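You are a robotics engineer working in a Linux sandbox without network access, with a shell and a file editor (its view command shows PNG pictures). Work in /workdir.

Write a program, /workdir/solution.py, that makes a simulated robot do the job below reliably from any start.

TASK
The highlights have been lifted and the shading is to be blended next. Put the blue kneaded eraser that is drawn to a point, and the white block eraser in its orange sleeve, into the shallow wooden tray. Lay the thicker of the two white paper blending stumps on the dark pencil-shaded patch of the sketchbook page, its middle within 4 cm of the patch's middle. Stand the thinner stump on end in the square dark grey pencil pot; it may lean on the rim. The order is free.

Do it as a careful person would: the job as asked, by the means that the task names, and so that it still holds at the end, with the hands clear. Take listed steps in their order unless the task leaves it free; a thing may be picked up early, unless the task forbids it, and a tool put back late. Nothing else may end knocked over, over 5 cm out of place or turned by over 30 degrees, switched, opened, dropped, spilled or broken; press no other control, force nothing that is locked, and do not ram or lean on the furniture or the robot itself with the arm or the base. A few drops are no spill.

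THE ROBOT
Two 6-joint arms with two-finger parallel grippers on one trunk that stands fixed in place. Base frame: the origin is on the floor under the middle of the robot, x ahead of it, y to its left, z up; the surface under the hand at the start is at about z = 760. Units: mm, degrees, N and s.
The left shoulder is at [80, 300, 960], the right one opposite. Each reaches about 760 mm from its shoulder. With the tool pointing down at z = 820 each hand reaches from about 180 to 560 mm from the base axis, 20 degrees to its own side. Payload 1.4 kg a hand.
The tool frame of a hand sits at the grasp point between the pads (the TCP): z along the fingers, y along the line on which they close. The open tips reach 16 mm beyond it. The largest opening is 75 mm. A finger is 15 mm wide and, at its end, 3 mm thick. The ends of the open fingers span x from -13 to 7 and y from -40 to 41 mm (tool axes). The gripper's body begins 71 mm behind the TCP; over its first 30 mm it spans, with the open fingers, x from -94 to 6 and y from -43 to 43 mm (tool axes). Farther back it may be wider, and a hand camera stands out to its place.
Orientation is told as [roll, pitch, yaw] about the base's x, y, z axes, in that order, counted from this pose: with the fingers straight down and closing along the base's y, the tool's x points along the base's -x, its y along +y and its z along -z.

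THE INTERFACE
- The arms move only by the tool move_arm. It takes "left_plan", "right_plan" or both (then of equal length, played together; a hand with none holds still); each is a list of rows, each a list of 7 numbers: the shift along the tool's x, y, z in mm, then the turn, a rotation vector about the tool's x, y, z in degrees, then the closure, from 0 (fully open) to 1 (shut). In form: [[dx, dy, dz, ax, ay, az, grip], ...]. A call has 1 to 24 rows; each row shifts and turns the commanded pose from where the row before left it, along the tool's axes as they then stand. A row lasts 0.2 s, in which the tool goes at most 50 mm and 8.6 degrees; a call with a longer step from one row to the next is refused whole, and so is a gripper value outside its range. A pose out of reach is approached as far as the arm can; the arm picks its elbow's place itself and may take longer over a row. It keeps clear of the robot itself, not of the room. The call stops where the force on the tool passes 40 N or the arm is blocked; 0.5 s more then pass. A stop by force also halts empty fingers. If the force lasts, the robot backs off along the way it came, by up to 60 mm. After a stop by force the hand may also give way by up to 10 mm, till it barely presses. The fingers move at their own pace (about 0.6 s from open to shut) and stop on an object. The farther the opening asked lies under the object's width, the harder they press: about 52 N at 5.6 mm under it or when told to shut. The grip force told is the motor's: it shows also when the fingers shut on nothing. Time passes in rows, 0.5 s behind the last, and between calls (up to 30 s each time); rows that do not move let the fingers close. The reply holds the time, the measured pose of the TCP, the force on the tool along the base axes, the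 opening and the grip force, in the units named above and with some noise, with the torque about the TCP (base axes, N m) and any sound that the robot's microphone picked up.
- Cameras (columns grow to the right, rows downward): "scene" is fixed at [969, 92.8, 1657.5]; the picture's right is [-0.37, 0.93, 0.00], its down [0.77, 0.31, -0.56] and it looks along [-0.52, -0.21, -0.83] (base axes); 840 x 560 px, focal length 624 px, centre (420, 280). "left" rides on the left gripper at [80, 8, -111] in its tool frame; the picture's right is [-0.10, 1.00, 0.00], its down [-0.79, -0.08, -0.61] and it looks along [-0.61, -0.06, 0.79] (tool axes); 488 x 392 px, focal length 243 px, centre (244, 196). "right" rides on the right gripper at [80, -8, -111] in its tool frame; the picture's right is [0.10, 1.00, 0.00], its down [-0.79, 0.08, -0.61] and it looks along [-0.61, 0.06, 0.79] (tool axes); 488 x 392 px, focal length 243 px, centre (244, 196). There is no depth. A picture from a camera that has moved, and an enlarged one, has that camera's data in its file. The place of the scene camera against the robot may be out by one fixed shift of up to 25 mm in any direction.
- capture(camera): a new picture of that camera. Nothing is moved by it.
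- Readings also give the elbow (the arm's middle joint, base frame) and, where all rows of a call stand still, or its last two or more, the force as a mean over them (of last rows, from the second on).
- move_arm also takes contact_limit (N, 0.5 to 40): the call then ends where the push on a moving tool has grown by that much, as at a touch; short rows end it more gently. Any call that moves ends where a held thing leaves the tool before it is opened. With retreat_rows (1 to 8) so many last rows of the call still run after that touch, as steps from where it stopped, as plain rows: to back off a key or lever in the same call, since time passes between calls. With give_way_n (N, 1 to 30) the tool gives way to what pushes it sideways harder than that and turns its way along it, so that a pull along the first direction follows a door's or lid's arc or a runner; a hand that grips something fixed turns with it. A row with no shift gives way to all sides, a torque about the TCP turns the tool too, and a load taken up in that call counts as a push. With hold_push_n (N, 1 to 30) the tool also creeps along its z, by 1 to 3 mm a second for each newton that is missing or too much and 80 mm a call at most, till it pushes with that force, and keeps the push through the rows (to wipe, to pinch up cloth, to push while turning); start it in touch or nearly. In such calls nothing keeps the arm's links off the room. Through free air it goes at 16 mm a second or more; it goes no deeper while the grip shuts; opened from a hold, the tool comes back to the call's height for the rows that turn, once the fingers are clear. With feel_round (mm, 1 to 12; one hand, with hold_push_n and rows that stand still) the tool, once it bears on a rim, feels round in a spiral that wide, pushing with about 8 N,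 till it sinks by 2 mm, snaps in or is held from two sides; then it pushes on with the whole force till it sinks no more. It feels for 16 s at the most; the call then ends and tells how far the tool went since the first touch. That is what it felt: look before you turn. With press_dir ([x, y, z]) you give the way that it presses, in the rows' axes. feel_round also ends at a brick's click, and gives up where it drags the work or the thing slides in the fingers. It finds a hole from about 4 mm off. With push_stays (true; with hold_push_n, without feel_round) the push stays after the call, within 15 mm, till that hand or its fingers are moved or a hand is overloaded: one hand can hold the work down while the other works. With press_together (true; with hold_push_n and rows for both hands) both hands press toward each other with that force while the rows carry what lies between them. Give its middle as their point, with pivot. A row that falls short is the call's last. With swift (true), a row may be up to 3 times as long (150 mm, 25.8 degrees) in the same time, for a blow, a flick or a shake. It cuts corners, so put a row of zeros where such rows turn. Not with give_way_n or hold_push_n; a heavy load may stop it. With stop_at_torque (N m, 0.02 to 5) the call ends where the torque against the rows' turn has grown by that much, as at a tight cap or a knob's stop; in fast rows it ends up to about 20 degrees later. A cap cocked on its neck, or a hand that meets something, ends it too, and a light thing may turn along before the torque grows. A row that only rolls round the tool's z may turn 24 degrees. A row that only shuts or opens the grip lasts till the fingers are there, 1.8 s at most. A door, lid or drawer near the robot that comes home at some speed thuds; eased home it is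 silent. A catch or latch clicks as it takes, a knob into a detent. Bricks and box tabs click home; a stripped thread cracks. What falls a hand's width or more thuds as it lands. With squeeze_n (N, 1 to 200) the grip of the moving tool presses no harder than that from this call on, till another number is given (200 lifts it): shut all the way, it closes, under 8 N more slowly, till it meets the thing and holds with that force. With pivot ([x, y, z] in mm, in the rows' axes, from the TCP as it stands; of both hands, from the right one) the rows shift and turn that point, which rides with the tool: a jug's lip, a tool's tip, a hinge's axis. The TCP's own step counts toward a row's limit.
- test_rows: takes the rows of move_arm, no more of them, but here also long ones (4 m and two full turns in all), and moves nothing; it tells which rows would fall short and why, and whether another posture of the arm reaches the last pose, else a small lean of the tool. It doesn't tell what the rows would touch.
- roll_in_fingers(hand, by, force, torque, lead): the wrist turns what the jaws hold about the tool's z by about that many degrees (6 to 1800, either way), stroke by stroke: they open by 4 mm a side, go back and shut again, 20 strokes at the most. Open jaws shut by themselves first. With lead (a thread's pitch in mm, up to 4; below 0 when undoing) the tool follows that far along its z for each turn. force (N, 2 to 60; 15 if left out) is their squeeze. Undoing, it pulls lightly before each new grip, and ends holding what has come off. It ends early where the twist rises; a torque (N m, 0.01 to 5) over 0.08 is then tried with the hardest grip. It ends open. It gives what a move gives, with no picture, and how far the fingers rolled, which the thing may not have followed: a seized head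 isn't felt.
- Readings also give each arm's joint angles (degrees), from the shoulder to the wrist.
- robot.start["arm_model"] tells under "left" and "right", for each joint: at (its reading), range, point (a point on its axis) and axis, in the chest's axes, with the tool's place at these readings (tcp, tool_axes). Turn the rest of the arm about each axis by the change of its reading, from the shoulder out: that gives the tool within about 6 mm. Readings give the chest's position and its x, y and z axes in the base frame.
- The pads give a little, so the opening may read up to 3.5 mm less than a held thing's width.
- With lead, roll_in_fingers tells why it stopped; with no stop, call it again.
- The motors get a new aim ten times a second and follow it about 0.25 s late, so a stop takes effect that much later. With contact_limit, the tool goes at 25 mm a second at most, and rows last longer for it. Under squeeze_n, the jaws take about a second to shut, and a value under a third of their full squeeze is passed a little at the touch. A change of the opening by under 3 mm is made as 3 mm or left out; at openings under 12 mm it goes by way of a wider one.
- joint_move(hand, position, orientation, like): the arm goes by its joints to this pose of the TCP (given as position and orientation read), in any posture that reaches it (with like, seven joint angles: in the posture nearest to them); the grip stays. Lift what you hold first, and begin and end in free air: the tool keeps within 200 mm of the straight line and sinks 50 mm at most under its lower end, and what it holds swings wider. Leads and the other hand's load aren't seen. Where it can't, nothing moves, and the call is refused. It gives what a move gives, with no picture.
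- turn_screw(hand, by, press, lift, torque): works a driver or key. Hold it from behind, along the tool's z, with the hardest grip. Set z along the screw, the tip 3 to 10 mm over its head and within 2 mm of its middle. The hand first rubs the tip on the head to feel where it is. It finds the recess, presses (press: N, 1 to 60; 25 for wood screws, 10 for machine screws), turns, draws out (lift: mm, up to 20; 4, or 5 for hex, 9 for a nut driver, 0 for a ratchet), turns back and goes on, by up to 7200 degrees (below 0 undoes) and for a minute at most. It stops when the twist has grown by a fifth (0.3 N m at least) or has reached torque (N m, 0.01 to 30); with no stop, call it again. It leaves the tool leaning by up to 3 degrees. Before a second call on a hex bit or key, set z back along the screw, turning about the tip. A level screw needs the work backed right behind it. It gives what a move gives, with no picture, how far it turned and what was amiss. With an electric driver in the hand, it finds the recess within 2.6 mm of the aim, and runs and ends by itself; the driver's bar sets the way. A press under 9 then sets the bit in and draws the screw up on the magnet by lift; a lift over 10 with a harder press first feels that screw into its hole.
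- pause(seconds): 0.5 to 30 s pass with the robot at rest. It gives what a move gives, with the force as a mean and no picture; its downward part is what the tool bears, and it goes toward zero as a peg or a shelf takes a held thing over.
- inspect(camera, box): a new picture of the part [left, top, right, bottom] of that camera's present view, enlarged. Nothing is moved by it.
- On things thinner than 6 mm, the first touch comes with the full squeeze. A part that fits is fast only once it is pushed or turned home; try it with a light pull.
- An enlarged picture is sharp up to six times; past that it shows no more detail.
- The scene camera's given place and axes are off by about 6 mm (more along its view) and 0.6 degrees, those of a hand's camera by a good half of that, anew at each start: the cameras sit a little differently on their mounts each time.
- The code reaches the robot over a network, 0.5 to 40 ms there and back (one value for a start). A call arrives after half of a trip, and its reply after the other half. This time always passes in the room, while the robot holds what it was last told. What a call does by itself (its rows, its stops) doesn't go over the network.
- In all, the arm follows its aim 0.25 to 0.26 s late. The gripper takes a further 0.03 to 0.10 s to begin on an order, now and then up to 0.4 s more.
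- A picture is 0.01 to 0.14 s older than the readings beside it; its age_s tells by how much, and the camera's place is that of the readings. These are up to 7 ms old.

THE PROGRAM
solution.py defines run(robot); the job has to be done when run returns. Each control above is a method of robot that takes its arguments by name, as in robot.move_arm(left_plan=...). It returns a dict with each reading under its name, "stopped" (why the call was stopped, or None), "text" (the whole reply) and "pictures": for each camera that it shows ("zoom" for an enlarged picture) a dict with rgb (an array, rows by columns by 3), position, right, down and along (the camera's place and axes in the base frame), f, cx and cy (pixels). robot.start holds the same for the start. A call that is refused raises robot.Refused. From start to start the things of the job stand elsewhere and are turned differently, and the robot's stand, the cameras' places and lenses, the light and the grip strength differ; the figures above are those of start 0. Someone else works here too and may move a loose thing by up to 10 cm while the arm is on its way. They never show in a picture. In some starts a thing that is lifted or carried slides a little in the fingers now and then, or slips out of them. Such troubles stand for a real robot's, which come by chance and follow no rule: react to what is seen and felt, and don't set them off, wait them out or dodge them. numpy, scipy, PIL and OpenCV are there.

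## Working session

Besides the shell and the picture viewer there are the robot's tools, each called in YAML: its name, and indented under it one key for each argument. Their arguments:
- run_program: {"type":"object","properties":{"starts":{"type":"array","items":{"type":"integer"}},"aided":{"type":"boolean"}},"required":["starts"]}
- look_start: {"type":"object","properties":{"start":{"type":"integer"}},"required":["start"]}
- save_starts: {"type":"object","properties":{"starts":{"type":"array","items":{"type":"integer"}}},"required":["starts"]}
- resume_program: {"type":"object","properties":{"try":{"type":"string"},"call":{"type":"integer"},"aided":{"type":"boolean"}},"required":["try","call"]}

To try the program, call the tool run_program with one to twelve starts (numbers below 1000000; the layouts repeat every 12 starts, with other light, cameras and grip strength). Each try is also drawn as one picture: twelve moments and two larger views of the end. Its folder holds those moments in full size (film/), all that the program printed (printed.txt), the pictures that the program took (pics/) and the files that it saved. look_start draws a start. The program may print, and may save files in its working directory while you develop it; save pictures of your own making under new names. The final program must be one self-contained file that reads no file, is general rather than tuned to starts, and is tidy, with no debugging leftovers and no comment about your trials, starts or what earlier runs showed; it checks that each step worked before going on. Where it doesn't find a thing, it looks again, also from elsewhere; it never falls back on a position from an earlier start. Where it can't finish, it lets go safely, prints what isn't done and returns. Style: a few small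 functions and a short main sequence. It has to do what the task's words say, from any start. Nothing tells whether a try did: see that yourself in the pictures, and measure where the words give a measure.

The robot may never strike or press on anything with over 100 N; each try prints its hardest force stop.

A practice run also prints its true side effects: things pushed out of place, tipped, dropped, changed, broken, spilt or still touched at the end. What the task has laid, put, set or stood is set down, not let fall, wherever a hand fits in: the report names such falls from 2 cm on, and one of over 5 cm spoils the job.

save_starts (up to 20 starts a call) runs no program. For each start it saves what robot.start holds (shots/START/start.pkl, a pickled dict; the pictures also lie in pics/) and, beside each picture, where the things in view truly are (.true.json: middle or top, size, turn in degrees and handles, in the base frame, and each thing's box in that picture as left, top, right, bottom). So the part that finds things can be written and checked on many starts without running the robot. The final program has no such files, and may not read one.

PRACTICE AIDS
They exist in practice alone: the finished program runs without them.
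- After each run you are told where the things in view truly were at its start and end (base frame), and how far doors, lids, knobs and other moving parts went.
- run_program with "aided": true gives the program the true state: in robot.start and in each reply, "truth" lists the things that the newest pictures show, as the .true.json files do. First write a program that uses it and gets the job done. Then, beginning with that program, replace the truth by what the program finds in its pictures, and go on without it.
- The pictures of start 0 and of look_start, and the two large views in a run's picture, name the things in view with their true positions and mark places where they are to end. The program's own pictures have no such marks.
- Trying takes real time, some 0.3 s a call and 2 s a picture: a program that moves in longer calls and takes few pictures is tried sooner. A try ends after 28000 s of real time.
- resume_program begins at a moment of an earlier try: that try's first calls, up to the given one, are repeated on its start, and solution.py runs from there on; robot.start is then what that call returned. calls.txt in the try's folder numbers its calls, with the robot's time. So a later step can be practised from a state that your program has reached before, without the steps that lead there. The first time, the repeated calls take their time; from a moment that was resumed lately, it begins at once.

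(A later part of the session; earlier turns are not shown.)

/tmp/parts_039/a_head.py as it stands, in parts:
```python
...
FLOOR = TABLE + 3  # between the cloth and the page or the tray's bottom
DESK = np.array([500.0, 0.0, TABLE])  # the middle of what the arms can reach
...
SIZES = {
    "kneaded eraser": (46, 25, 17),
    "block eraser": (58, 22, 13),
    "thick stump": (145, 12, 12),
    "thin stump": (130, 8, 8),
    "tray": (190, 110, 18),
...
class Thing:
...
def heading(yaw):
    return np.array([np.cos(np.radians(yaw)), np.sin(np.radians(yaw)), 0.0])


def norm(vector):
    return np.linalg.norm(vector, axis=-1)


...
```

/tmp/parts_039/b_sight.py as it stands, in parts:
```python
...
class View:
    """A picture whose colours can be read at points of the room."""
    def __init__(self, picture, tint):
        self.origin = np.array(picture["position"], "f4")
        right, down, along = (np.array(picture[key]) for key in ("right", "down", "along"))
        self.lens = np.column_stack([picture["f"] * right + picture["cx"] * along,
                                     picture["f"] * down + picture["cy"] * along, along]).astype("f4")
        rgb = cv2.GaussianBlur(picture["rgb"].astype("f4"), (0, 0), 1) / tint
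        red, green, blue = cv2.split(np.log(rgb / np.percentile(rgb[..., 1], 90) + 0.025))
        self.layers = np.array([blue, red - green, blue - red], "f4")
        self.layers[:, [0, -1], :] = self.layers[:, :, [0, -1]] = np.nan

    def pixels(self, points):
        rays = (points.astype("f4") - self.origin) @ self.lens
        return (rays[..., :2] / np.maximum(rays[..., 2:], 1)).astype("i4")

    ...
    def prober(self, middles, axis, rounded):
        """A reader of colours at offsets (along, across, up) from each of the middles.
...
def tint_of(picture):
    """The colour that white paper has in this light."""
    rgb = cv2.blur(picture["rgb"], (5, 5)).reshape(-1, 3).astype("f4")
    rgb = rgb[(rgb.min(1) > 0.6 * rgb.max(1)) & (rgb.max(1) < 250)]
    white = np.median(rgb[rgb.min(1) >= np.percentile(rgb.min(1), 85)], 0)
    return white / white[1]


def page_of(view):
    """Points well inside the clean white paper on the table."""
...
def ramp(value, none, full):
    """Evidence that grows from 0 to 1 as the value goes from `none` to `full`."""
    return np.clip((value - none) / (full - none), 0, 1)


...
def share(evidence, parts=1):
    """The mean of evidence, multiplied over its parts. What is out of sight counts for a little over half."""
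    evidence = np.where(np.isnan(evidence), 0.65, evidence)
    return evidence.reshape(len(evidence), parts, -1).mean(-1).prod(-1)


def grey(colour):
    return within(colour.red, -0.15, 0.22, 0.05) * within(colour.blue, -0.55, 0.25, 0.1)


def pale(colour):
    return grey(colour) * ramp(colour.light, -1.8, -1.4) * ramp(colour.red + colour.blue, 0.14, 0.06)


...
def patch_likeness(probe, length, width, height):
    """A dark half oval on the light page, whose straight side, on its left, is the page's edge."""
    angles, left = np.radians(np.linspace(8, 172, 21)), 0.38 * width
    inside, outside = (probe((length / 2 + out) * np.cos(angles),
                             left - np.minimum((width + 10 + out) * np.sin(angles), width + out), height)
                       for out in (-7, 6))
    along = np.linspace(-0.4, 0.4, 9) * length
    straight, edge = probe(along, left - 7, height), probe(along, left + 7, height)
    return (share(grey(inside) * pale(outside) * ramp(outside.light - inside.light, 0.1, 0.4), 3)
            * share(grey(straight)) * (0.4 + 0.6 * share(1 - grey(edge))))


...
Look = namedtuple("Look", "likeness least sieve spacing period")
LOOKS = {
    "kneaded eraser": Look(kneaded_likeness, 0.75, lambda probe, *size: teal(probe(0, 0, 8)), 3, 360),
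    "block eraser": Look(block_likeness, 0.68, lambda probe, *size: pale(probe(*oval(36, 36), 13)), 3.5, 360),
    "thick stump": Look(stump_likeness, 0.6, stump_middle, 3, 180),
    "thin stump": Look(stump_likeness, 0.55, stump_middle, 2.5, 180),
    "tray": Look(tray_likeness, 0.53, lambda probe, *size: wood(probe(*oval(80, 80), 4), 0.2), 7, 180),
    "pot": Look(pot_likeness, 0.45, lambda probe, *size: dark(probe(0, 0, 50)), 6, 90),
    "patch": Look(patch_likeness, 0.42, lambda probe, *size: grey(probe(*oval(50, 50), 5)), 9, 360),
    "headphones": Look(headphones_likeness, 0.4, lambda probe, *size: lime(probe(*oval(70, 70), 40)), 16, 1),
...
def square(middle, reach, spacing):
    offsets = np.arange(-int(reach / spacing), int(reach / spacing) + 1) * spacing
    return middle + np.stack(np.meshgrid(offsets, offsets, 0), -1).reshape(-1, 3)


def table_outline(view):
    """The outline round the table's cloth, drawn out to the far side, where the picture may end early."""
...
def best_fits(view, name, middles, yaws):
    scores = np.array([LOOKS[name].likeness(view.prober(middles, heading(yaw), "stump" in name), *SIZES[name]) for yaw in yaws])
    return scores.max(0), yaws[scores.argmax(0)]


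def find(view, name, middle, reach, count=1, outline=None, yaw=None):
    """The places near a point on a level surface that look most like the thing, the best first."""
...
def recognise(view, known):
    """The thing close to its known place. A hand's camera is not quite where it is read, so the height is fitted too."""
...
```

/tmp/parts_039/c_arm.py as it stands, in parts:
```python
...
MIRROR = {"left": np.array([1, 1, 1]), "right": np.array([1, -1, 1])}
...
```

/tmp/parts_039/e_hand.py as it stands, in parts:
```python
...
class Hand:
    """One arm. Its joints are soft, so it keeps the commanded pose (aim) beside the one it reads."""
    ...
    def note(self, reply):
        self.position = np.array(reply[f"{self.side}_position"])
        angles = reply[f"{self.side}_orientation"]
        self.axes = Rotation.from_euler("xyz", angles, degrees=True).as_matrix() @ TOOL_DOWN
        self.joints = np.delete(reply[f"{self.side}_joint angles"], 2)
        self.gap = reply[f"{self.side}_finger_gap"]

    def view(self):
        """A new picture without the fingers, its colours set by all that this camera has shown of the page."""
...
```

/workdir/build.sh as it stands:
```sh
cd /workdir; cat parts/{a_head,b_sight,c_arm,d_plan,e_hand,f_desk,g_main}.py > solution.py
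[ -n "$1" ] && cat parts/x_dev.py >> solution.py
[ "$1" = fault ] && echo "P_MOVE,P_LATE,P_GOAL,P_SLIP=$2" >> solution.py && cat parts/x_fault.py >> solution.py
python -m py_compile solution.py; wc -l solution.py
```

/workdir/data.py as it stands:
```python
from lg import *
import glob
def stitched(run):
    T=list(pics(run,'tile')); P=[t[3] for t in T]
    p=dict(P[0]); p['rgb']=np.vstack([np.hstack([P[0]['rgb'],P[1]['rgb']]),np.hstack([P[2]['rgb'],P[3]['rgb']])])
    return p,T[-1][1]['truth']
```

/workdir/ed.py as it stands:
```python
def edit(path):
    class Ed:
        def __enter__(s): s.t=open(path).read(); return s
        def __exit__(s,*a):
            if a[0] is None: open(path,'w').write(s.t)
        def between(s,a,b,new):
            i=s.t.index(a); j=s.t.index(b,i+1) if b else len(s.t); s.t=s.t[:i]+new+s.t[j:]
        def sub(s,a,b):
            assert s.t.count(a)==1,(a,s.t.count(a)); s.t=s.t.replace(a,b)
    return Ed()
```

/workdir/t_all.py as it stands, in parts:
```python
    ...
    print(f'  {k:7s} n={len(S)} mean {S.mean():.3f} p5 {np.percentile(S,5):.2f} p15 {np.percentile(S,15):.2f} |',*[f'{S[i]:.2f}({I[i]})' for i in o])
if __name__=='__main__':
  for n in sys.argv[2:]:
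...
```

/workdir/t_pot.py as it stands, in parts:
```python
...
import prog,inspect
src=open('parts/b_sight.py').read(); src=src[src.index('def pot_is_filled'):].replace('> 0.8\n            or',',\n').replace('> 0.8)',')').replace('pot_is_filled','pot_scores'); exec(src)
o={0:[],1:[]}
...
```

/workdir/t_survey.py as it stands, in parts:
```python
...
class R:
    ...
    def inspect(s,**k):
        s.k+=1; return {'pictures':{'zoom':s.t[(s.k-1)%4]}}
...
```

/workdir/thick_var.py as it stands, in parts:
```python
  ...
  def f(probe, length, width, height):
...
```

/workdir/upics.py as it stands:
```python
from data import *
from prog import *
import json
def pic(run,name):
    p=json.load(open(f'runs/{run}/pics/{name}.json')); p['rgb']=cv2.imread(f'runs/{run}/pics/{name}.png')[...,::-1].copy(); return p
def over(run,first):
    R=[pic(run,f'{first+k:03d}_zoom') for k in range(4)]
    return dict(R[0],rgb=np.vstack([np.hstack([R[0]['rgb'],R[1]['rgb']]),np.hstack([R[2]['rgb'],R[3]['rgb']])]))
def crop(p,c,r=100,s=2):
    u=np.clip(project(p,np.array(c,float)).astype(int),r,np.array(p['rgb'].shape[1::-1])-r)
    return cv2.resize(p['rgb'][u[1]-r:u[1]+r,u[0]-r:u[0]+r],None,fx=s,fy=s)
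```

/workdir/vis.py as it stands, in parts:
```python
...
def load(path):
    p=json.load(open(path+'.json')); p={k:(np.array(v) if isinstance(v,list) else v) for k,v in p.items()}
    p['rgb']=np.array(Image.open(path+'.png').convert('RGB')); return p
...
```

```bash
cd /workdir && cp solution.py /tmp/solution_042.py && cp -r parts /tmp/parts_042; ls runs/042_start3015/pics | grep png | tr '\n' ' '; echo; ls runs/042_start3023/pics | grep png | tr '\n' ' '; tail -48 runs/042_start3023/calls.txt | tr '\n' ';'
```

```text
000_left.png 000_right.png 000_scene.png 004_zoom.png 005_zoom.png 006_zoom.png 007_zoom.png 011_right.png 016_right.png 019_right.png 022_right.png 043_right.png 061_zoom.png 062_zoom.png 063_zoom.png 064_zoom.png 067_left.png 071_left.png 075_left.png 078_left.png 094_left.png 114_zoom.png 115_zoom.png 116_zoom.png 117_zoom.png 120_right.png 124_right.png 128_right.png 131_right.png 142_right.png 162_zoom.png 163_zoom.png 164_zoom.png 165_zoom.png 169_right.png 173_right.png 176_right.png 180_right.png 194_right.png 215_zoom.png 216_zoom.png 217_zoom.png 218_zoom.png 222_right.png 226_right.png 229_right.png 232_right.png 244_right.png 262_zoom.png 263_zoom.png 264_zoom.png 265_zoom.png 269_left.png 273_left.png 276_left.png 279_left.png 291_zoom.png 292_zoom.png 293_zoom.png 294_zoom.png 298_zoom.png 299_zoom.png 300_zoom.png 301_zoom.png 327_zoom.png 328_zoom.png 329_zoom.png 330_zoom.png 333_right.png 337_right.png 340_right.png 343_right.png 357_right.png 370_zoom.png 371_zoom.png 372_zoom.png 373_zoom.png 377_right.png 381_right.png 384_right.png 387_right.png 404_right.png 422_zoom.png 423_zoom.png 424_zoom.png 425_zoom.png 429_right.png 433_right.png 436_right.png 439_right.png 451_right.png 453_right.png 473_zoom.png 474_zoom.png 475_zoom.png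 476_zoom.png 480_right.png 484_right.png 487_right.png 490_right.png 501_right.png 521_zoom.png 522_zoom.png 523_zoom.png 524_zoom.png 528_right.png 532_right.png 535_right.png 538_right.png 550_right.png 570_zoom.png 571_zoom.png 572_zoom.png 573_zoom.png 
000_left.png 000_right.png 000_scene.png 004_zoom.png 005_zoom.png 006_zoom.png 007_zoom.png 011_left.png 016_left.png 019_left.png 023_left.png 037_left.png 058_zoom.png 059_zoom.png 060_zoom.png 061_zoom.png 065_left.png 070_left.png 073_left.png 076_left.png 092_left.png 112_zoom.png 113_zoom.png 114_zoom.png 115_zoom.png 118_right.png 123_right.png 126_right.png 129_right.png 141_right.png 161_zoom.png 162_zoom.png 163_zoom.png 164_zoom.png 168_left.png 172_left.png 175_left.png 179_left.png 196_zoom.png 197_zoom.png 198_zoom.png 199_zoom.png 203_zoom.png 204_zoom.png 205_zoom.png 206_zoom.png 230_zoom.png 231_zoom.png 232_zoom.png 233_zoom.png 158 251.8 s move_arm;159 252.5 s move_arm;160 253.3 s move_arm;161 254.0 s move_arm;162 254.7 s move_arm;163 255.5 s move_arm;164 258.4 s move_arm;165 259.8 s move_arm;166 261.5 s move_arm;167 266.9 s move_arm;168 268.0 s move_arm;169 268.8 s move_arm;170 268.8 s inspect;171 268.9 s inspect;172 268.9 s inspect;173 268.9 s inspect;174 270.5 s move_arm;175 272.1 s move_arm;176 272.8 s move_arm;177 272.8 s inspect;178 272.9 s inspect;179 272.9 s inspect;180 272.9 s inspect;181 274.6 s move_arm;182 276.9 s move_arm;183 277.6 s move_arm;184 278.6 s move_arm;185 279.5 s move_arm;186 280.4 s move_arm;187 281.2 s move_arm;188 281.9 s move_arm;189 283.1 s move_arm;190 284.2 s move_arm;191 285.3 s move_arm;192 286.3 s move_arm;193 287.0 s move_arm;194 287.7 s move_arm;195 288.5 s move_arm;196 289.4 s move_arm;197 290.9 s move_arm;198 292.5 s move_arm;199 295.4 s move_arm;200 300.8 s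 move_arm;201 302.5 s move_arm;202 302.6 s inspect;203 302.6 s inspect;204 302.6 s inspect;205 302.7 s inspect;
```

View /workdir/runs/042_start3015/film.png

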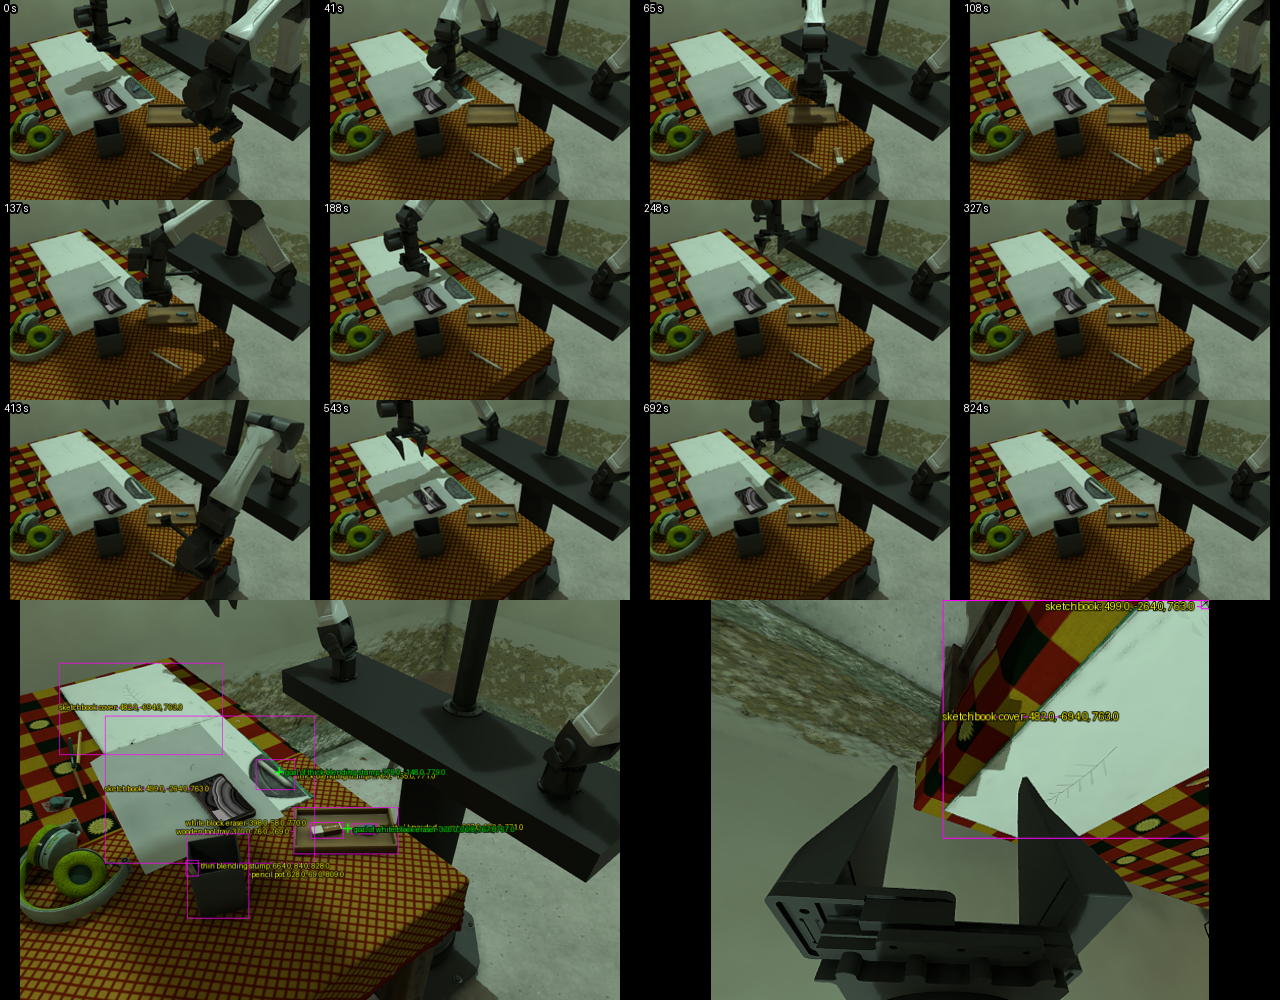

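```bash
cd /workdir && cat prog.py; cat > t_patch.py <<'EOF'
from upics import *
import sys
run=sys.argv[1]
tint=tint_of(pic(run,'000_scene'))
ims=[]
for first in map(int,sys.argv[2:]):
    p=over(run,first); v=View(p,tint); o=table_outline(v)
    F=find(v,'patch',np.append(DESK[:2],FLOOR),400,3,o)
    print(first,[(f.xy.round(),round(f.yaw),round(float(f.score),2)) for f in F])
    ims.append(crop(p,[440,-150,765],150,1.5))
cv2.imwrite('v/a.png',cv2.convertScaleAbs(np.hstack(ims[:4])[...,::-1],alpha=1.3))
EOF
python t_patch.py 042_start3015 114 162 215 370 4 61 262 327 422 473 521 570
```

```text
for _f in ('a_head','b_sight','c_arm','d_plan','e_hand','f_desk','g_main'): exec(compile(open(f'/workdir/parts/{_f}.py').read(),_f,'exec'))
114 [(array([ 511., -177.]), 269, 0.42), (array([ 372., -176.]), 86, 0.38), (array([ 902., -260.]), 78, 0.18)]
162 [(array([ 511., -178.]), 269, 0.43), (array([ 372., -176.]), 86, 0.4), (array([ 902., -260.]), 78, 0.18)]
215 [(array([ 511., -178.]), 269, 0.45), (array([ 372., -176.]), 86, 0.39), (array([ 902., -260.]), 78, 0.18)]
370 [(array([ 511., -178.]), 266, 0.39), (array([ 372., -176.]), 86, 0.39), (array([ 902., -260.]), 78, 0.18)]
4 [(array([ 374., -182.]), 84, 0.93), (array([ 511., -178.]), 269, 0.42), (array([ 901., -261.]), 78, 0.18)]
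61 [(array([ 511., -178.]), 269, 0.45), (array([ 372., -176.]), 86, 0.37), (array([ 901., -261.]), 78, 0.18)]
262 [(array([ 511., -178.]), 269, 0.45), (array([ 372., -176.]), 86, 0.39), (array([ 901., -261.]), 78, 0.18)]
327 [(array([ 511., -178.]), 269, 0.44), (array([ 372., -176.]), 86, 0.4), (array([ 901., -261.]), 78, 0.18)]
422 [(array([ 372., -176.]), 86, 0.38), (array([ 504., -180.]), 269, 0.29), (array([ 901., -261.]), 78, 0.18)]
473 [(array([ 509., -173.]), 266, 0.37), (array([ 374., -176.]), 84, 0.32), (array([ 901., -261.]), 78, 0.18)]
521 [(array([ 509., -173.]), 266, 0.38), (array([ 374., -176.]), 84, 0.32), (array([ 901., -261.]), 78, 0.18)]
570 [(array([ 509., -173.]), 266, 0.39), (array([ 374., -176.]), 84, 0.33), (array([ 901., -261.]), 78, 0.18)]
```

View /workdir/v/a.png

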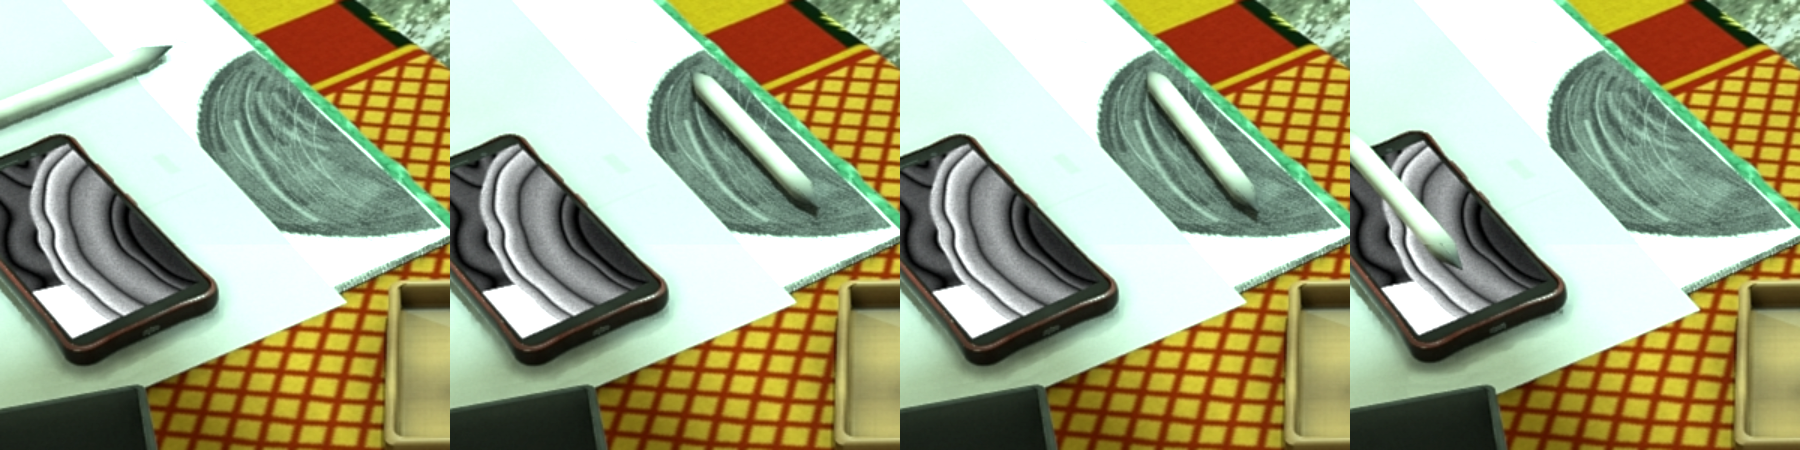

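```bash
cd /workdir && cat > t_patch2.py <<'EOF'
from upics import *
import sys
np.set_printoptions(precision=2,suppress=True,linewidth=200)
run=sys.argv[1]
tint=tint_of(pic(run,'000_scene')); print(tint)
for first in map(int,sys.argv[2:]):
    p=over(run,first); v=View(p,tint)
    probe=v.prober(np.array([[374,-182,FLOOR]]),heading(84),False)
    length,width,height=SIZES['patch']
    angles, left = np.radians(np.linspace(8, 172, 21)), 0.38 * width
    inside, outside = (probe((length / 2 + out) * np.cos(angles), left - np.minimum((width + 10 + out) * np.sin(angles), width + out), height) for out in (-7, 6))
    print(first,np.percentile(p['rgb'][...,1],90))
    for n,x in (('gin',grey(inside)),('pale',pale(outside)),('ramp',ramp(outside.light - inside.light, 0.1, 0.4)),('ored',outside.red),('oblue',outside.blue)): print('  ',n,x[0])
    print('  rgb',[tuple(int(c) for c in p['rgb'][u[1],u[0]]) for u in v.pixels(np.array([[400,-290,765.],[420,-90,765],[450,-170,765]]))])
EOF
python t_patch2.py 042_start3015 4 114
```

```text
[0.82 1.   0.89]
4 202.0
   gin [1. 1. 1. 1. 1. 1. 1. 1. 1. 1. 1. 1. 1. 1. 1. 1. 1. 1. 1. 1. 1.]
   pale [1.   1.   0.64 1.   1.   1.   1.   1.   1.   1.   1.   1.   1.   1.   1.   1.   1.   1.   1.   1.   1.  ]
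   ramp [1. 1. 1. 1. 1. 1. 1. 1. 1. 1. 1. 1. 1. 1. 1. 1. 1. 1. 1. 1. 1.]
   ored [-0.01 -0.    0.09  0.04 -0.01 -0.01 -0.02 -0.02 -0.03 -0.03 -0.02 -0.02 -0.02 -0.02 -0.01 -0.01 -0.02 -0.01 -0.01 -0.02 -0.01]
   oblue [ 0.02  0.02 -0.    0.01  0.02  0.02  0.02  0.03  0.03  0.03  0.03  0.03  0.03  0.03  0.02  0.02  0.03  0.03  0.02  0.02  0.02]
  rgb [(156, 196, 176), (241, 255, 255), (142, 177, 158)]
114 209.0
   gin [1. 1. 1. 1. 1. 1. 1. 1. 1. 1. 1. 1. 1. 1. 1. 1. 1. 1. 1. 1. 1.]
   pale [0.53 0.41 0.33 0.4  0.9  1.   1.   1.   1.   1.   1.   1.   1.   1.   0.66 0.31 0.33 0.33 0.32 0.31 0.3 ]
   ramp [1. 1. 1. 1. 1. 1. 1. 1. 1. 1. 1. 1. 1. 1. 1. 1. 1. 1. 1. 1. 1.]
   ored [ 0.08  0.09  0.12  0.1   0.05  0.02 -0.   -0.01 -0.01 -0.01 -0.01 -0.01 -0.   -0.    0.07  0.09  0.09  0.09  0.09  0.1   0.1 ]
   oblue [ 0.02  0.02 -0.    0.01  0.02  0.02  0.02  0.02  0.02  0.02  0.02  0.02  0.02  0.02  0.02  0.02  0.02  0.02  0.02  0.02  0.02]
  rgb [(198, 243, 222), (241, 255, 255), (178, 219, 197)]
```

```bash
cd /workdir && cat > t_patch3.py <<'EOF'
from upics import *
import sys,glob,os,pickle
from multiprocessing import Pool
KN={0:(384,-195),1:(384,-195),2:(334,-195),3:(384,-145),4:(613,102),5:(384,-145),6:(384,-145),7:(384,-195),8:(384,-145),9:(536,-127),10:(384,-95),11:(334,-95)}
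def repaired(p,tint):
    rgb=cv2.GaussianBlur(p['rgb'].astype('f4'),(0,0),1)
    rgb=np.where(rgb>250,(rgb/tint).max(-1,keepdims=True),rgb/tint)
    v=View(p,tint)
    red,green,blue=cv2.split(np.log(rgb/np.percentile(rgb[...,1],90)+0.025))
    v.layers[:,1:-1,1:-1]=np.array([blue,red-green,blue-red],'f4')[:,1:-1,1:-1]
    return v
def variant(floor):
    def f(probe,length,width,height):
        angles, left = np.radians(np.linspace(8, 172, 21)), 0.38 * width
        inside, outside = (probe((length / 2 + out) * np.cos(angles), left - np.minimum((width + 10 + out) * np.sin(angles), width + out), height) for out in (-7, 6))
        along = np.linspace(-0.4, 0.4, 9) * length
        straight, edge = probe(along, left - 7, height), probe(along, left + 7, height)
        return (share(grey(inside) * pale(outside) * ramp(outside.light - inside.light, 0.1, 0.4), 3) * share(grey(straight)) * (floor + (1-floor) * share(1 - grey(edge))))
    return f
def job(run):
    cv2.setNumThreads(1)
    s=int(run.split('start')[1]); t=np.array(KN[s%12])+[-7,-2]
    z=sorted(int(os.path.basename(f)[:3]) for f in glob.glob(f'runs/{run}/pics/*_zoom.png'))[::4]
    tint=tint_of(pic(run,'000_scene')); out=[]
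    for first in (z[0],z[1],z[-1]):
        p=over(run,first); v0=View(p,tint); v1=repaired(p,tint); row=[]
        for v,fl in ((v0,.4),(v1,.4),(v1,.15)):
            LOOKS['patch']=LOOKS['patch']._replace(likeness=variant(fl))
            F=find(v,'patch',np.append(t,FLOOR),200,3)
            row+=[max([f.score for f in F if norm(f.xy-t)<60],default=0),max([f.score for f in F if norm(f.xy-t)>=60],default=0)]
        out.append((run,first,*row))
    return out
if __name__=='__main__':
    runs=[os.path.basename(r) for r in sorted(glob.glob('runs/0[34]*')) if r[5:8] in ('032','034','035','037','038','039','042')]
    with Pool(2) as P: R=sum(P.map(job,runs,1),[])
    pickle.dump(R,open('/tmp/patch3.pkl','wb'))
    A=np.array([r[2:] for r in R]); print(len(A))
    for k in range(3): print('true',np.percentile(A[:,2*k],[0,1,5,25,50]).round(2),'false',np.percentile(A[:,2*k+1],[50,95,99,100]).round(2))
    for r in R:
        if min(r[2],r[4],r[6])<0.65: print(r[0],r[1],np.round(r[2:],2))
EOF
OMP_NUM_THREADS=1 timeout 570 python t_patch3.py
```

```text
213
true [0.37 0.52 0.6  0.89 1.  ] false [0.24 0.4  0.45 0.49]
true [0.52 0.57 0.62 0.9  1.  ] false [0.24 0.4  0.45 0.49]
true [0.44 0.49 0.57 0.9  1.  ] false [0.23 0.36 0.44 0.46]
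032_start2020 466 [0.66 0.2  0.66 0.2  0.64 0.17]
032_start2025 60 [0.59 0.19 0.59 0.19 0.53 0.17]
032_start2025 230 [0.58 0.22 0.58 0.22 0.56 0.16]
034_start2044 64 [0.56 0.21 0.56 0.21 0.49 0.25]
034_start2056 64 [0.58 0.23 0.58 0.23 0.46 0.23]
037_start2140 63 [0.59 0.26 0.59 0.26 0.5  0.23]
037_start2140 358 [0.57 0.25 0.57 0.25 0.53 0.16]
037_start2145 58 [0.69 0.18 0.69 0.18 0.6  0.18]
037_start2145 326 [0.69 0.2  0.69 0.2  0.58 0.18]
038_start2068 64 [0.59 0.28 0.59 0.28 0.5  0.25]
038_start2140 65 [0.6  0.25 0.6  0.25 0.51 0.23]
039_start3004 56 [0.52 0.3  0.52 0.3  0.44 0.29]
039_start3009 56 [0.6  0.23 0.6  0.23 0.57 0.21]
039_start3009 294 [0.67 0.25 0.67 0.25 0.53 0.22]
042_start3015 61 [0.44 0.46 0.99 0.46 0.99 0.45]
042_start3015 570 [0.37 0.4  1.   0.4  1.   0.38]
042_start3016 67 [0.57 0.23 0.57 0.23 0.52 0.23]
042_start3021 58 [0.63 0.19 0.63 0.19 0.57 0.18]
042_start3021 273 [0.63 0.18 0.63 0.18 0.57 0.08]
```

```bash
cd /workdir && cat > /tmp/e.py <<'EOF'
from ed import edit
with edit('parts/b_sight.py') as e:
    e.sub('''        rgb = cv2.GaussianBlur(picture["rgb"].astype("f4"), (0, 0), 1) / tint
''','''        rgb = cv2.GaussianBlur(picture["rgb"].astype("f4"), (0, 0), 1)
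        rgb = np.where(rgb > 250, (rgb / tint).max(-1, keepdims=True), rgb / tint)  # overexposed white stays white
''')
with edit('t_patch3.py') as e:
    e.sub('''(floor + (1-floor) * share(1 - grey(edge))))''','''(.4 + .6 * share(1 - grey(edge))) * (floor+(1-floor)*share(1-pale(probe(along,left+22,height)))))''')
    e.sub('''((v0,.4),(v1,.4),(v1,.15))''','''((v0,1),(v0,.3))''')
    e.sub('''; v1=repaired(p,tint)''','')
    e.sub('range(3): print','range(2): print')
    e.sub('''min(r[2],r[4],r[6])<0.65: print(r[0],r[1],np.round(r[2:],2))''','''min(r[2],r[4])<0.58: print(r[0],r[1],np.round(r[2:],2))''')
EOF
python -c "import sys; sys.path.insert(0,'.'); exec(open('/tmp/e.py').read())"; OMP_NUM_THREADS=1 timeout 570 python t_patch3.py; python t_patch.py 039_start3004 56; python - <<'EOF'
from upics import *
run='039_start3004'; tint=tint_of(pic(run,'000_scene')); p=over(run,56); v=View(p,tint)
for m in ((606,100),(500,0),(610,104)):
    print([(f.xy.round(),round(f.yaw),round(float(f.score),2)) for f in find(v,'patch',np.append(m,FLOOR),200,2)])
M=square(np.array([606,100,FLOOR]),50,2); s,y=best_fits(v,'patch',M,np.arange(60,110,2.)); print(s.max(),M[s.argmax()],y[s.argmax()], (s>0.8).sum()*4, np.ptp(M[s>0.8],axis=0))
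EOF
```

```text
213
true [0.52 0.57 0.62 0.9  1.  ] false [0.24 0.4  0.45 0.49]
true [0.52 0.56 0.61 0.89 1.  ] false [0.1  0.17 0.19 0.21]
034_start2044 64 [0.56 0.21 0.56 0.15]
034_start2056 64 [0.58 0.23 0.58 0.07]
037_start2140 358 [0.57 0.25 0.52 0.16]
039_start3004 56 [0.52 0.3  0.52 0.17]
039_start3009 56 [0.6  0.23 0.57 0.15]
042_start3016 67 [0.57 0.23 0.57 0.03]
56 [(array([604., 115.]), 82, 0.57), (array([730., 122.]), 269, 0.3), (array([781., 144.]), 151, 0.18)]
[(array([602., 109.]), 74, 0.52), (array([730., 121.]), 269, 0.3)]
[(array([604., 115.]), 82, 0.57), (array([712., 212.]), 118, 0.1)]
[(array([601., 112.]), 79, 0.53), (array([781., 142.]), 151, 0.19)]Traceback (most recent call last):
  File "<stdin>", line 5, in <module>
    return _methods._ptp(a, axis=axis, out=out, **kwargs)
           ~~~~~~~~~~~~~^^^^^^^^^^^^^^^^^^^^^^^^^^^^^^^^^
    umr_maximum(a, axis, None, out, keepdims),
    ~~~~~~~~~~~^^^^^^^^^^^^^^^^^^^^^^^^^^^^^^
ValueError: zero-size array to reduction operation maximum which has no identity
```

```bash
cd /workdir && cat > /tmp/e.py <<'EOF'
from ed import edit
with edit('parts/b_sight.py') as e:
    e.sub('''    straight, edge = probe(along, left - 7, height), probe(along, left + 7, height)
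''','''    straight, edge, beyond = (probe(along, left + out, height) for out in (-7, 7, 22))
''')
    e.sub('''            * share(grey(straight)) * (0.4 + 0.6 * share(1 - grey(edge))))''','''            * share(grey(straight)) * (0.4 + 0.6 * share(1 - grey(edge))) * (0.3 + 0.7 * share(1 - pale(beyond))))''')
    e.sub('Look(patch_likeness, 0.42,','Look(patch_likeness, 0.36,')
EOF
python -c "import sys; sys.path.insert(0,'.'); exec(open('/tmp/e.py').read())"; cat > t_patch4.py <<'EOF'
from upics import *
from t_patch3 import variant,KN
import glob,os,pickle
from multiprocessing import Pool
new=patch_likeness
def job(run):
    cv2.setNumThreads(1)
    L=pickle.load(open(run+'/log.pkl','rb')); s=int(run.split('start')[1]); t=np.array(KN[s%12])+[-7,-2]
    sc=L[0]['reply']['pictures']['scene']; tint=tint_of(sc); page=page_of(View(sc,tint))
    class R: pass
    r=R(); r.start=L[0]['reply']; H={k:Hand(r,k,page,tint) for k in MIRROR}; out=[]
    for i,e in enumerate(L):
        if e['call']=='move_arm':
            for h in H.values(): h.note(e['reply'])
        if e['call']=='capture':
            r.capture=lambda camera: e['reply']; v=H[e['args']['camera']].view()
            if 'lay/check' in e['tag'] and 'thick' in e['tag']:
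                row=[]
                for f in (variant(1),new):
                    LOOKS['patch']=LOOKS['patch']._replace(likeness=f,least=.05)
                    k=Thing('patch',t*1.0,{4:84,9:0}.get(s%12,86)); a=recognise(v,k)
                    F=find(v,'patch',np.append(t,FLOOR),170,3)
                    row+=[a.score if a else 0,norm(a.xy-t) if a else 99,max([f.score for f in F if norm(f.xy-t)>=70],default=0)]
                out.append((run,i,*row))
    return out
if __name__=='__main__':
    runs=[r for r in sorted(glob.glob('runs/0[34]*')) if r[5:8] in ('034','035','036','037','038')]
    with Pool(2) as P: R=sum(P.map(job,runs,1),[])
    A=np.array([r[2:] for r in R]); print(len(A))
    for k in (0,3): print('true',np.percentile(A[:,k],[0,5,25,50]).round(2),'off',np.percentile(A[:,k+1],[50,90,100]).round(),'false',np.percentile(A[:,k+2],[50,95,100]).round(2))
    for r in R:
        if r[5]<0.5: print(r[0],r[1],np.round(r[2:],2))
EOF
OMP_NUM_THREADS=1 timeout 570 python t_patch4.py
```

```text
42
true [0.41 0.49 0.54 0.58] off [ 9. 15. 19.] false [0.22 0.36 0.43]
true [0.39 0.46 0.49 0.52] off [ 9. 15. 19.] false [0.18 0.22 0.37]
runs/034_start2056 125 [0.48 8.89 0.22 0.48 8.89 0.18]
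runs/035_start2100 125 [0.51 1.12 0.21 0.46 0.   0.17]
runs/035_start2101 122 [0.54 5.03 0.22 0.48 5.03 0.17]
runs/035_start2105 121 [0.49 7.12 0.22 0.46 7.12 0.17]
runs/035_start2111 127 [ 0.54 11.47  0.29  0.49 11.47  0.18]
runs/036_start2018 127 [0.55 5.03 0.22 0.49 2.52 0.18]
runs/036_start2113 122 [0.59 8.11 0.22 0.5  5.03 0.16]
runs/036_start2114 127 [0.51 7.12 0.22 0.49 6.36 0.17]
runs/036_start2126 121 [0.41 2.25 0.22 0.39 0.   0.18]
runs/037_start2137 119 [ 0.55 12.17  0.22  0.49 10.06  0.17]
runs/037_start2138 124 [0.51 4.37 0.22 0.47 4.37 0.17]
runs/037_start2141 121 [ 0.55 10.61  0.23  0.49 10.61  0.19]
runs/037_start2142 128 [ 0.52 16.22  0.24  0.49 16.22  0.18]
runs/037_start2143 120 [ 0.53 10.06  0.43  0.47 10.06  0.19]
runs/037_start2147 124 [0.54 7.83 0.3  0.49 9.07 0.19]
```

```bash
cd /workdir && python - <<'EOF'
from upics import *
run='042_start3023'
ims=[crop(over(run,f),[700,105,880],130,1.7) for f in (196,203,230)]
cv2.imwrite('v/b.png',cv2.convertScaleAbs(np.hstack(ims)[...,::-1],alpha=1.5))
EOF
ls runs/042_start3023/film
```

```text
00_0s.png
01_34s.png
02_45s.png
03_60s.png
04_77s.png
05_105s.png
06_126s.png
07_143s.png
08_189s.png
09_234s.png
10_260s.png
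11_303s.png
```

View /workdir/v/b.png

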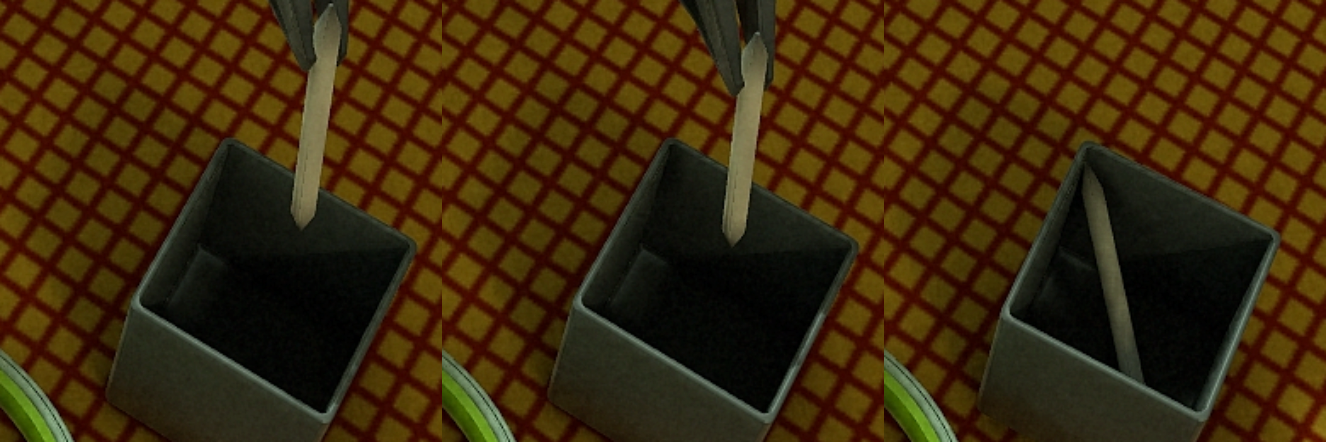

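```bash
cd /workdir && cat > solution.py <<'EOF'
def run(robot):
    def tell(tag, r):
        z = robot.inspect(camera='scene', box=[200, 250, 620, 530])
        T = {t['name']: t for t in z['truth']}
        s, p = T.get('thin blending stump', {}), T.get('pencil pot', {})
        print(tag, r['left_position'], r['left_orientation'], r['left_finger_gap'], r['left_force'],
              {k: s.get(k) for k in ('centre', 'yaw', 'tilt', 'foot_top_z')}, p.get('centre'), p.get('yaw'))
    r = robot.start
    tell('start', r)
    gap = r['left_finger_gap']
    for g in (gap + 8, max(gap, 6) + 21):
        r = robot.move_arm(left_plan=[[0, 0, 0, 0, 0, 0, 1 - g / 75]] * 4)
        tell(g, r)
EOF
```

```text
(no output)
```

resume_program:
  try: "runs/042_start3023"
  call: 196
  aided: true

```text
start 3023: the program ran to its end; ended at 292 s after 5 calls; force stops 0; side effects: none; picture: runs/043_start3023/film.png
truly, at the start (base frame, mm): pointed kneaded eraser middle [334.0, -95.0, 772.0]; wooden tool tray middle [352.0, 100.0, 769.0], turned 168.0 degrees; white block eraser middle [322.0, 255.0, 766.0], turned -96.0 degrees; thick blending stump middle [410.0, -220.0, 771.0], turned -180.0 degrees; sketchbook middle [449.0, -214.0, 763.0], turned 179.0 degrees; thin blending stump middle [418.0, 259.0, 764.0], turned -67.0 degrees; pencil pot middle [705.0, 109.0, 809.0], turned -42.0 degrees; thin paper sheet middle [505.0, -210.0, 765.0], its own corners [[659.0, -4.0, 764.0], [382.0, 15.0, 765.0], [351.0, -422.0, 765.0], [630.0, -414.0, 765.0]], 100% lying open; phone volume key middle [427.0, -138.0, 771.0], slid to -0.0 (shut 0.0, open 1.0); phone power key middle [427.0, -110.0, 771.0], slid to -0.0 (shut 0.0, open 1.0); mobile phone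 middle [466.0, -99.0, 771.0], turned 179.0 degrees; plain wooden pencil middle [674.0, -339.0, 763.0], turned 85.0 degrees; yellow pencil middle [630.0, -498.0, 764.0], turned -108.0 degrees; dark green pencil middle [651.0, -485.0, 764.0], turned -102.0 degrees; clear wrapper middle [733.0, -302.0, 761.0], its own corners [[752.0, -286.0, 760.0], [714.0, -277.0, 760.0], [715.0, -319.0, 761.0], [756.0, -323.0, 762.0]], 100% lying open; sketchbook cover middle [432.0, -644.0, 763.0], turned to 0.0 degrees (shut 180.0, open 0.0)
truly, at the end (base frame, mm): pointed kneaded eraser middle [390.0, 89.0, 771.0]; wooden tool tray middle [349.0, 97.0, 769.0], turned 169.0 degrees; white block eraser middle [310.0, 104.0, 770.0], turned -42.0 degrees; thick blending stump middle [318.0, -102.0, 771.0], turned -93.0 degrees; sketchbook middle [449.0, -214.0, 763.0], turned 179.0 degrees; thin blending stump middle [704.0, 103.0, 806.0], turned 7.0 degrees; pencil pot middle [704.0, 103.0, 809.0], turned -38.0 degrees; plain ear cup middle [749.0, -30.0, 801.0], turned to 0.0 degrees (shut 0.0, open 95.0); white eraser chip middle [702.0, -66.0, 762.0], turned -180.0 degrees; folding headphones middle [762.0, -68.0, 784.0], turned -180.0 degrees; keyed ear cup middle [771.0, -122.0, 800.0], turned to 0.0 degrees (shut 0.0, open 95.0); mobile phone middle [466.0, -99.0, 771.0], turned 179.0 degrees; sketchbook cover middle [432.0, -644.0, 763.0], turned to -0.0 degrees (shut 180.0, open 0.0); thin paper sheet middle [505.0, -210.0, 765.0], its own corners [[658.0, -4.0, 764.0], [382.0, 15.0, 765.0], [352.0, -423.0, 765.0], [631.0, -414.0, 765.0]], 100% lying open; clear wrapper middle [733.0, -302.0, 761.0], its own corners [[752.0, -286.0, 760.0], [714.0, -277.0, 760.0], [715.0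, -319.0, 761.0], [756.0, -323.0, 762.0]], 100% lying open
truly, parts that move: phone volume key slides from 0 (shut) to 1 (open) mm: -0 at the start, -0 to -0 on the way, -0 at the end; phone power key slides from 0 (shut) to 1 (open) mm: -0 at the start, -0 to -0 on the way, -0 at the end; sketchbook cover turns from 180 (shut) to 0 (open) degrees: 0 at the start, 0 to 0 on the way, -0 at the end; plain ear cup turns from 0 (shut) to 95 (open) degrees: 0 at the start, 0 to 0 on the way, 0 at the end; keyed ear cup turns from 0 (shut) to 95 (open) degrees: 0 at the start, 0 to 0 on the way, 0 at the end
start [648.9, 97.7, 881.5] [3.4, -85.3, -2.7] 6.7 [-1.4, 0.4, 0.4] {'centre': [677.0, 105.0, 828.0], 'yaw': 16.0, 'tilt': 92, 'foot_top_z': [763.0, 893.0]} [705.0, 109.0, 809.0] -42.0
14.7 [649.1, 97.8, 881.6] [3.2, -85.3, -2.5] 14.7 [-0.6, 0.1, -0.2] {'centre': [669.0, 104.0, 826.0], 'yaw': 5.0, 'tilt': 89, 'foot_top_z': [763.0, 890.0]} [705.0, 107.0, 809.0] -40.0
27.7 [649.2, 97.6, 882.0] [2.8, -85.4, -2.1] 27.7 [-0.9, 1.4, 0.3] {'centre': [704.0, 103.0, 806.0], 'yaw': 7.0, 'tilt': 71, 'foot_top_z': [761.0, 851.0]} [704.0, 103.0, 809.0] -38.0
```

```bash
cd /workdir && bash build.sh; python - <<'EOF'
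import cv2,glob,numpy as np
from upics import *
fs=sorted(glob.glob('runs/043_start3023/pics/*_zoom.png')); print(fs)
ims=[crop(pic('043_start3023',f.split('/')[-1][:-4]),[670,100,850],130,2) for f in fs[-3:]]
cv2.imwrite('v/b.png',cv2.convertScaleAbs(np.hstack(ims)[...,::-1],alpha=1.8))
EOF
```

```text
1177 solution.py
['runs/043_start3023/pics/226_zoom.png', 'runs/043_start3023/pics/228_zoom.png', 'runs/043_start3023/pics/230_zoom.png']
```

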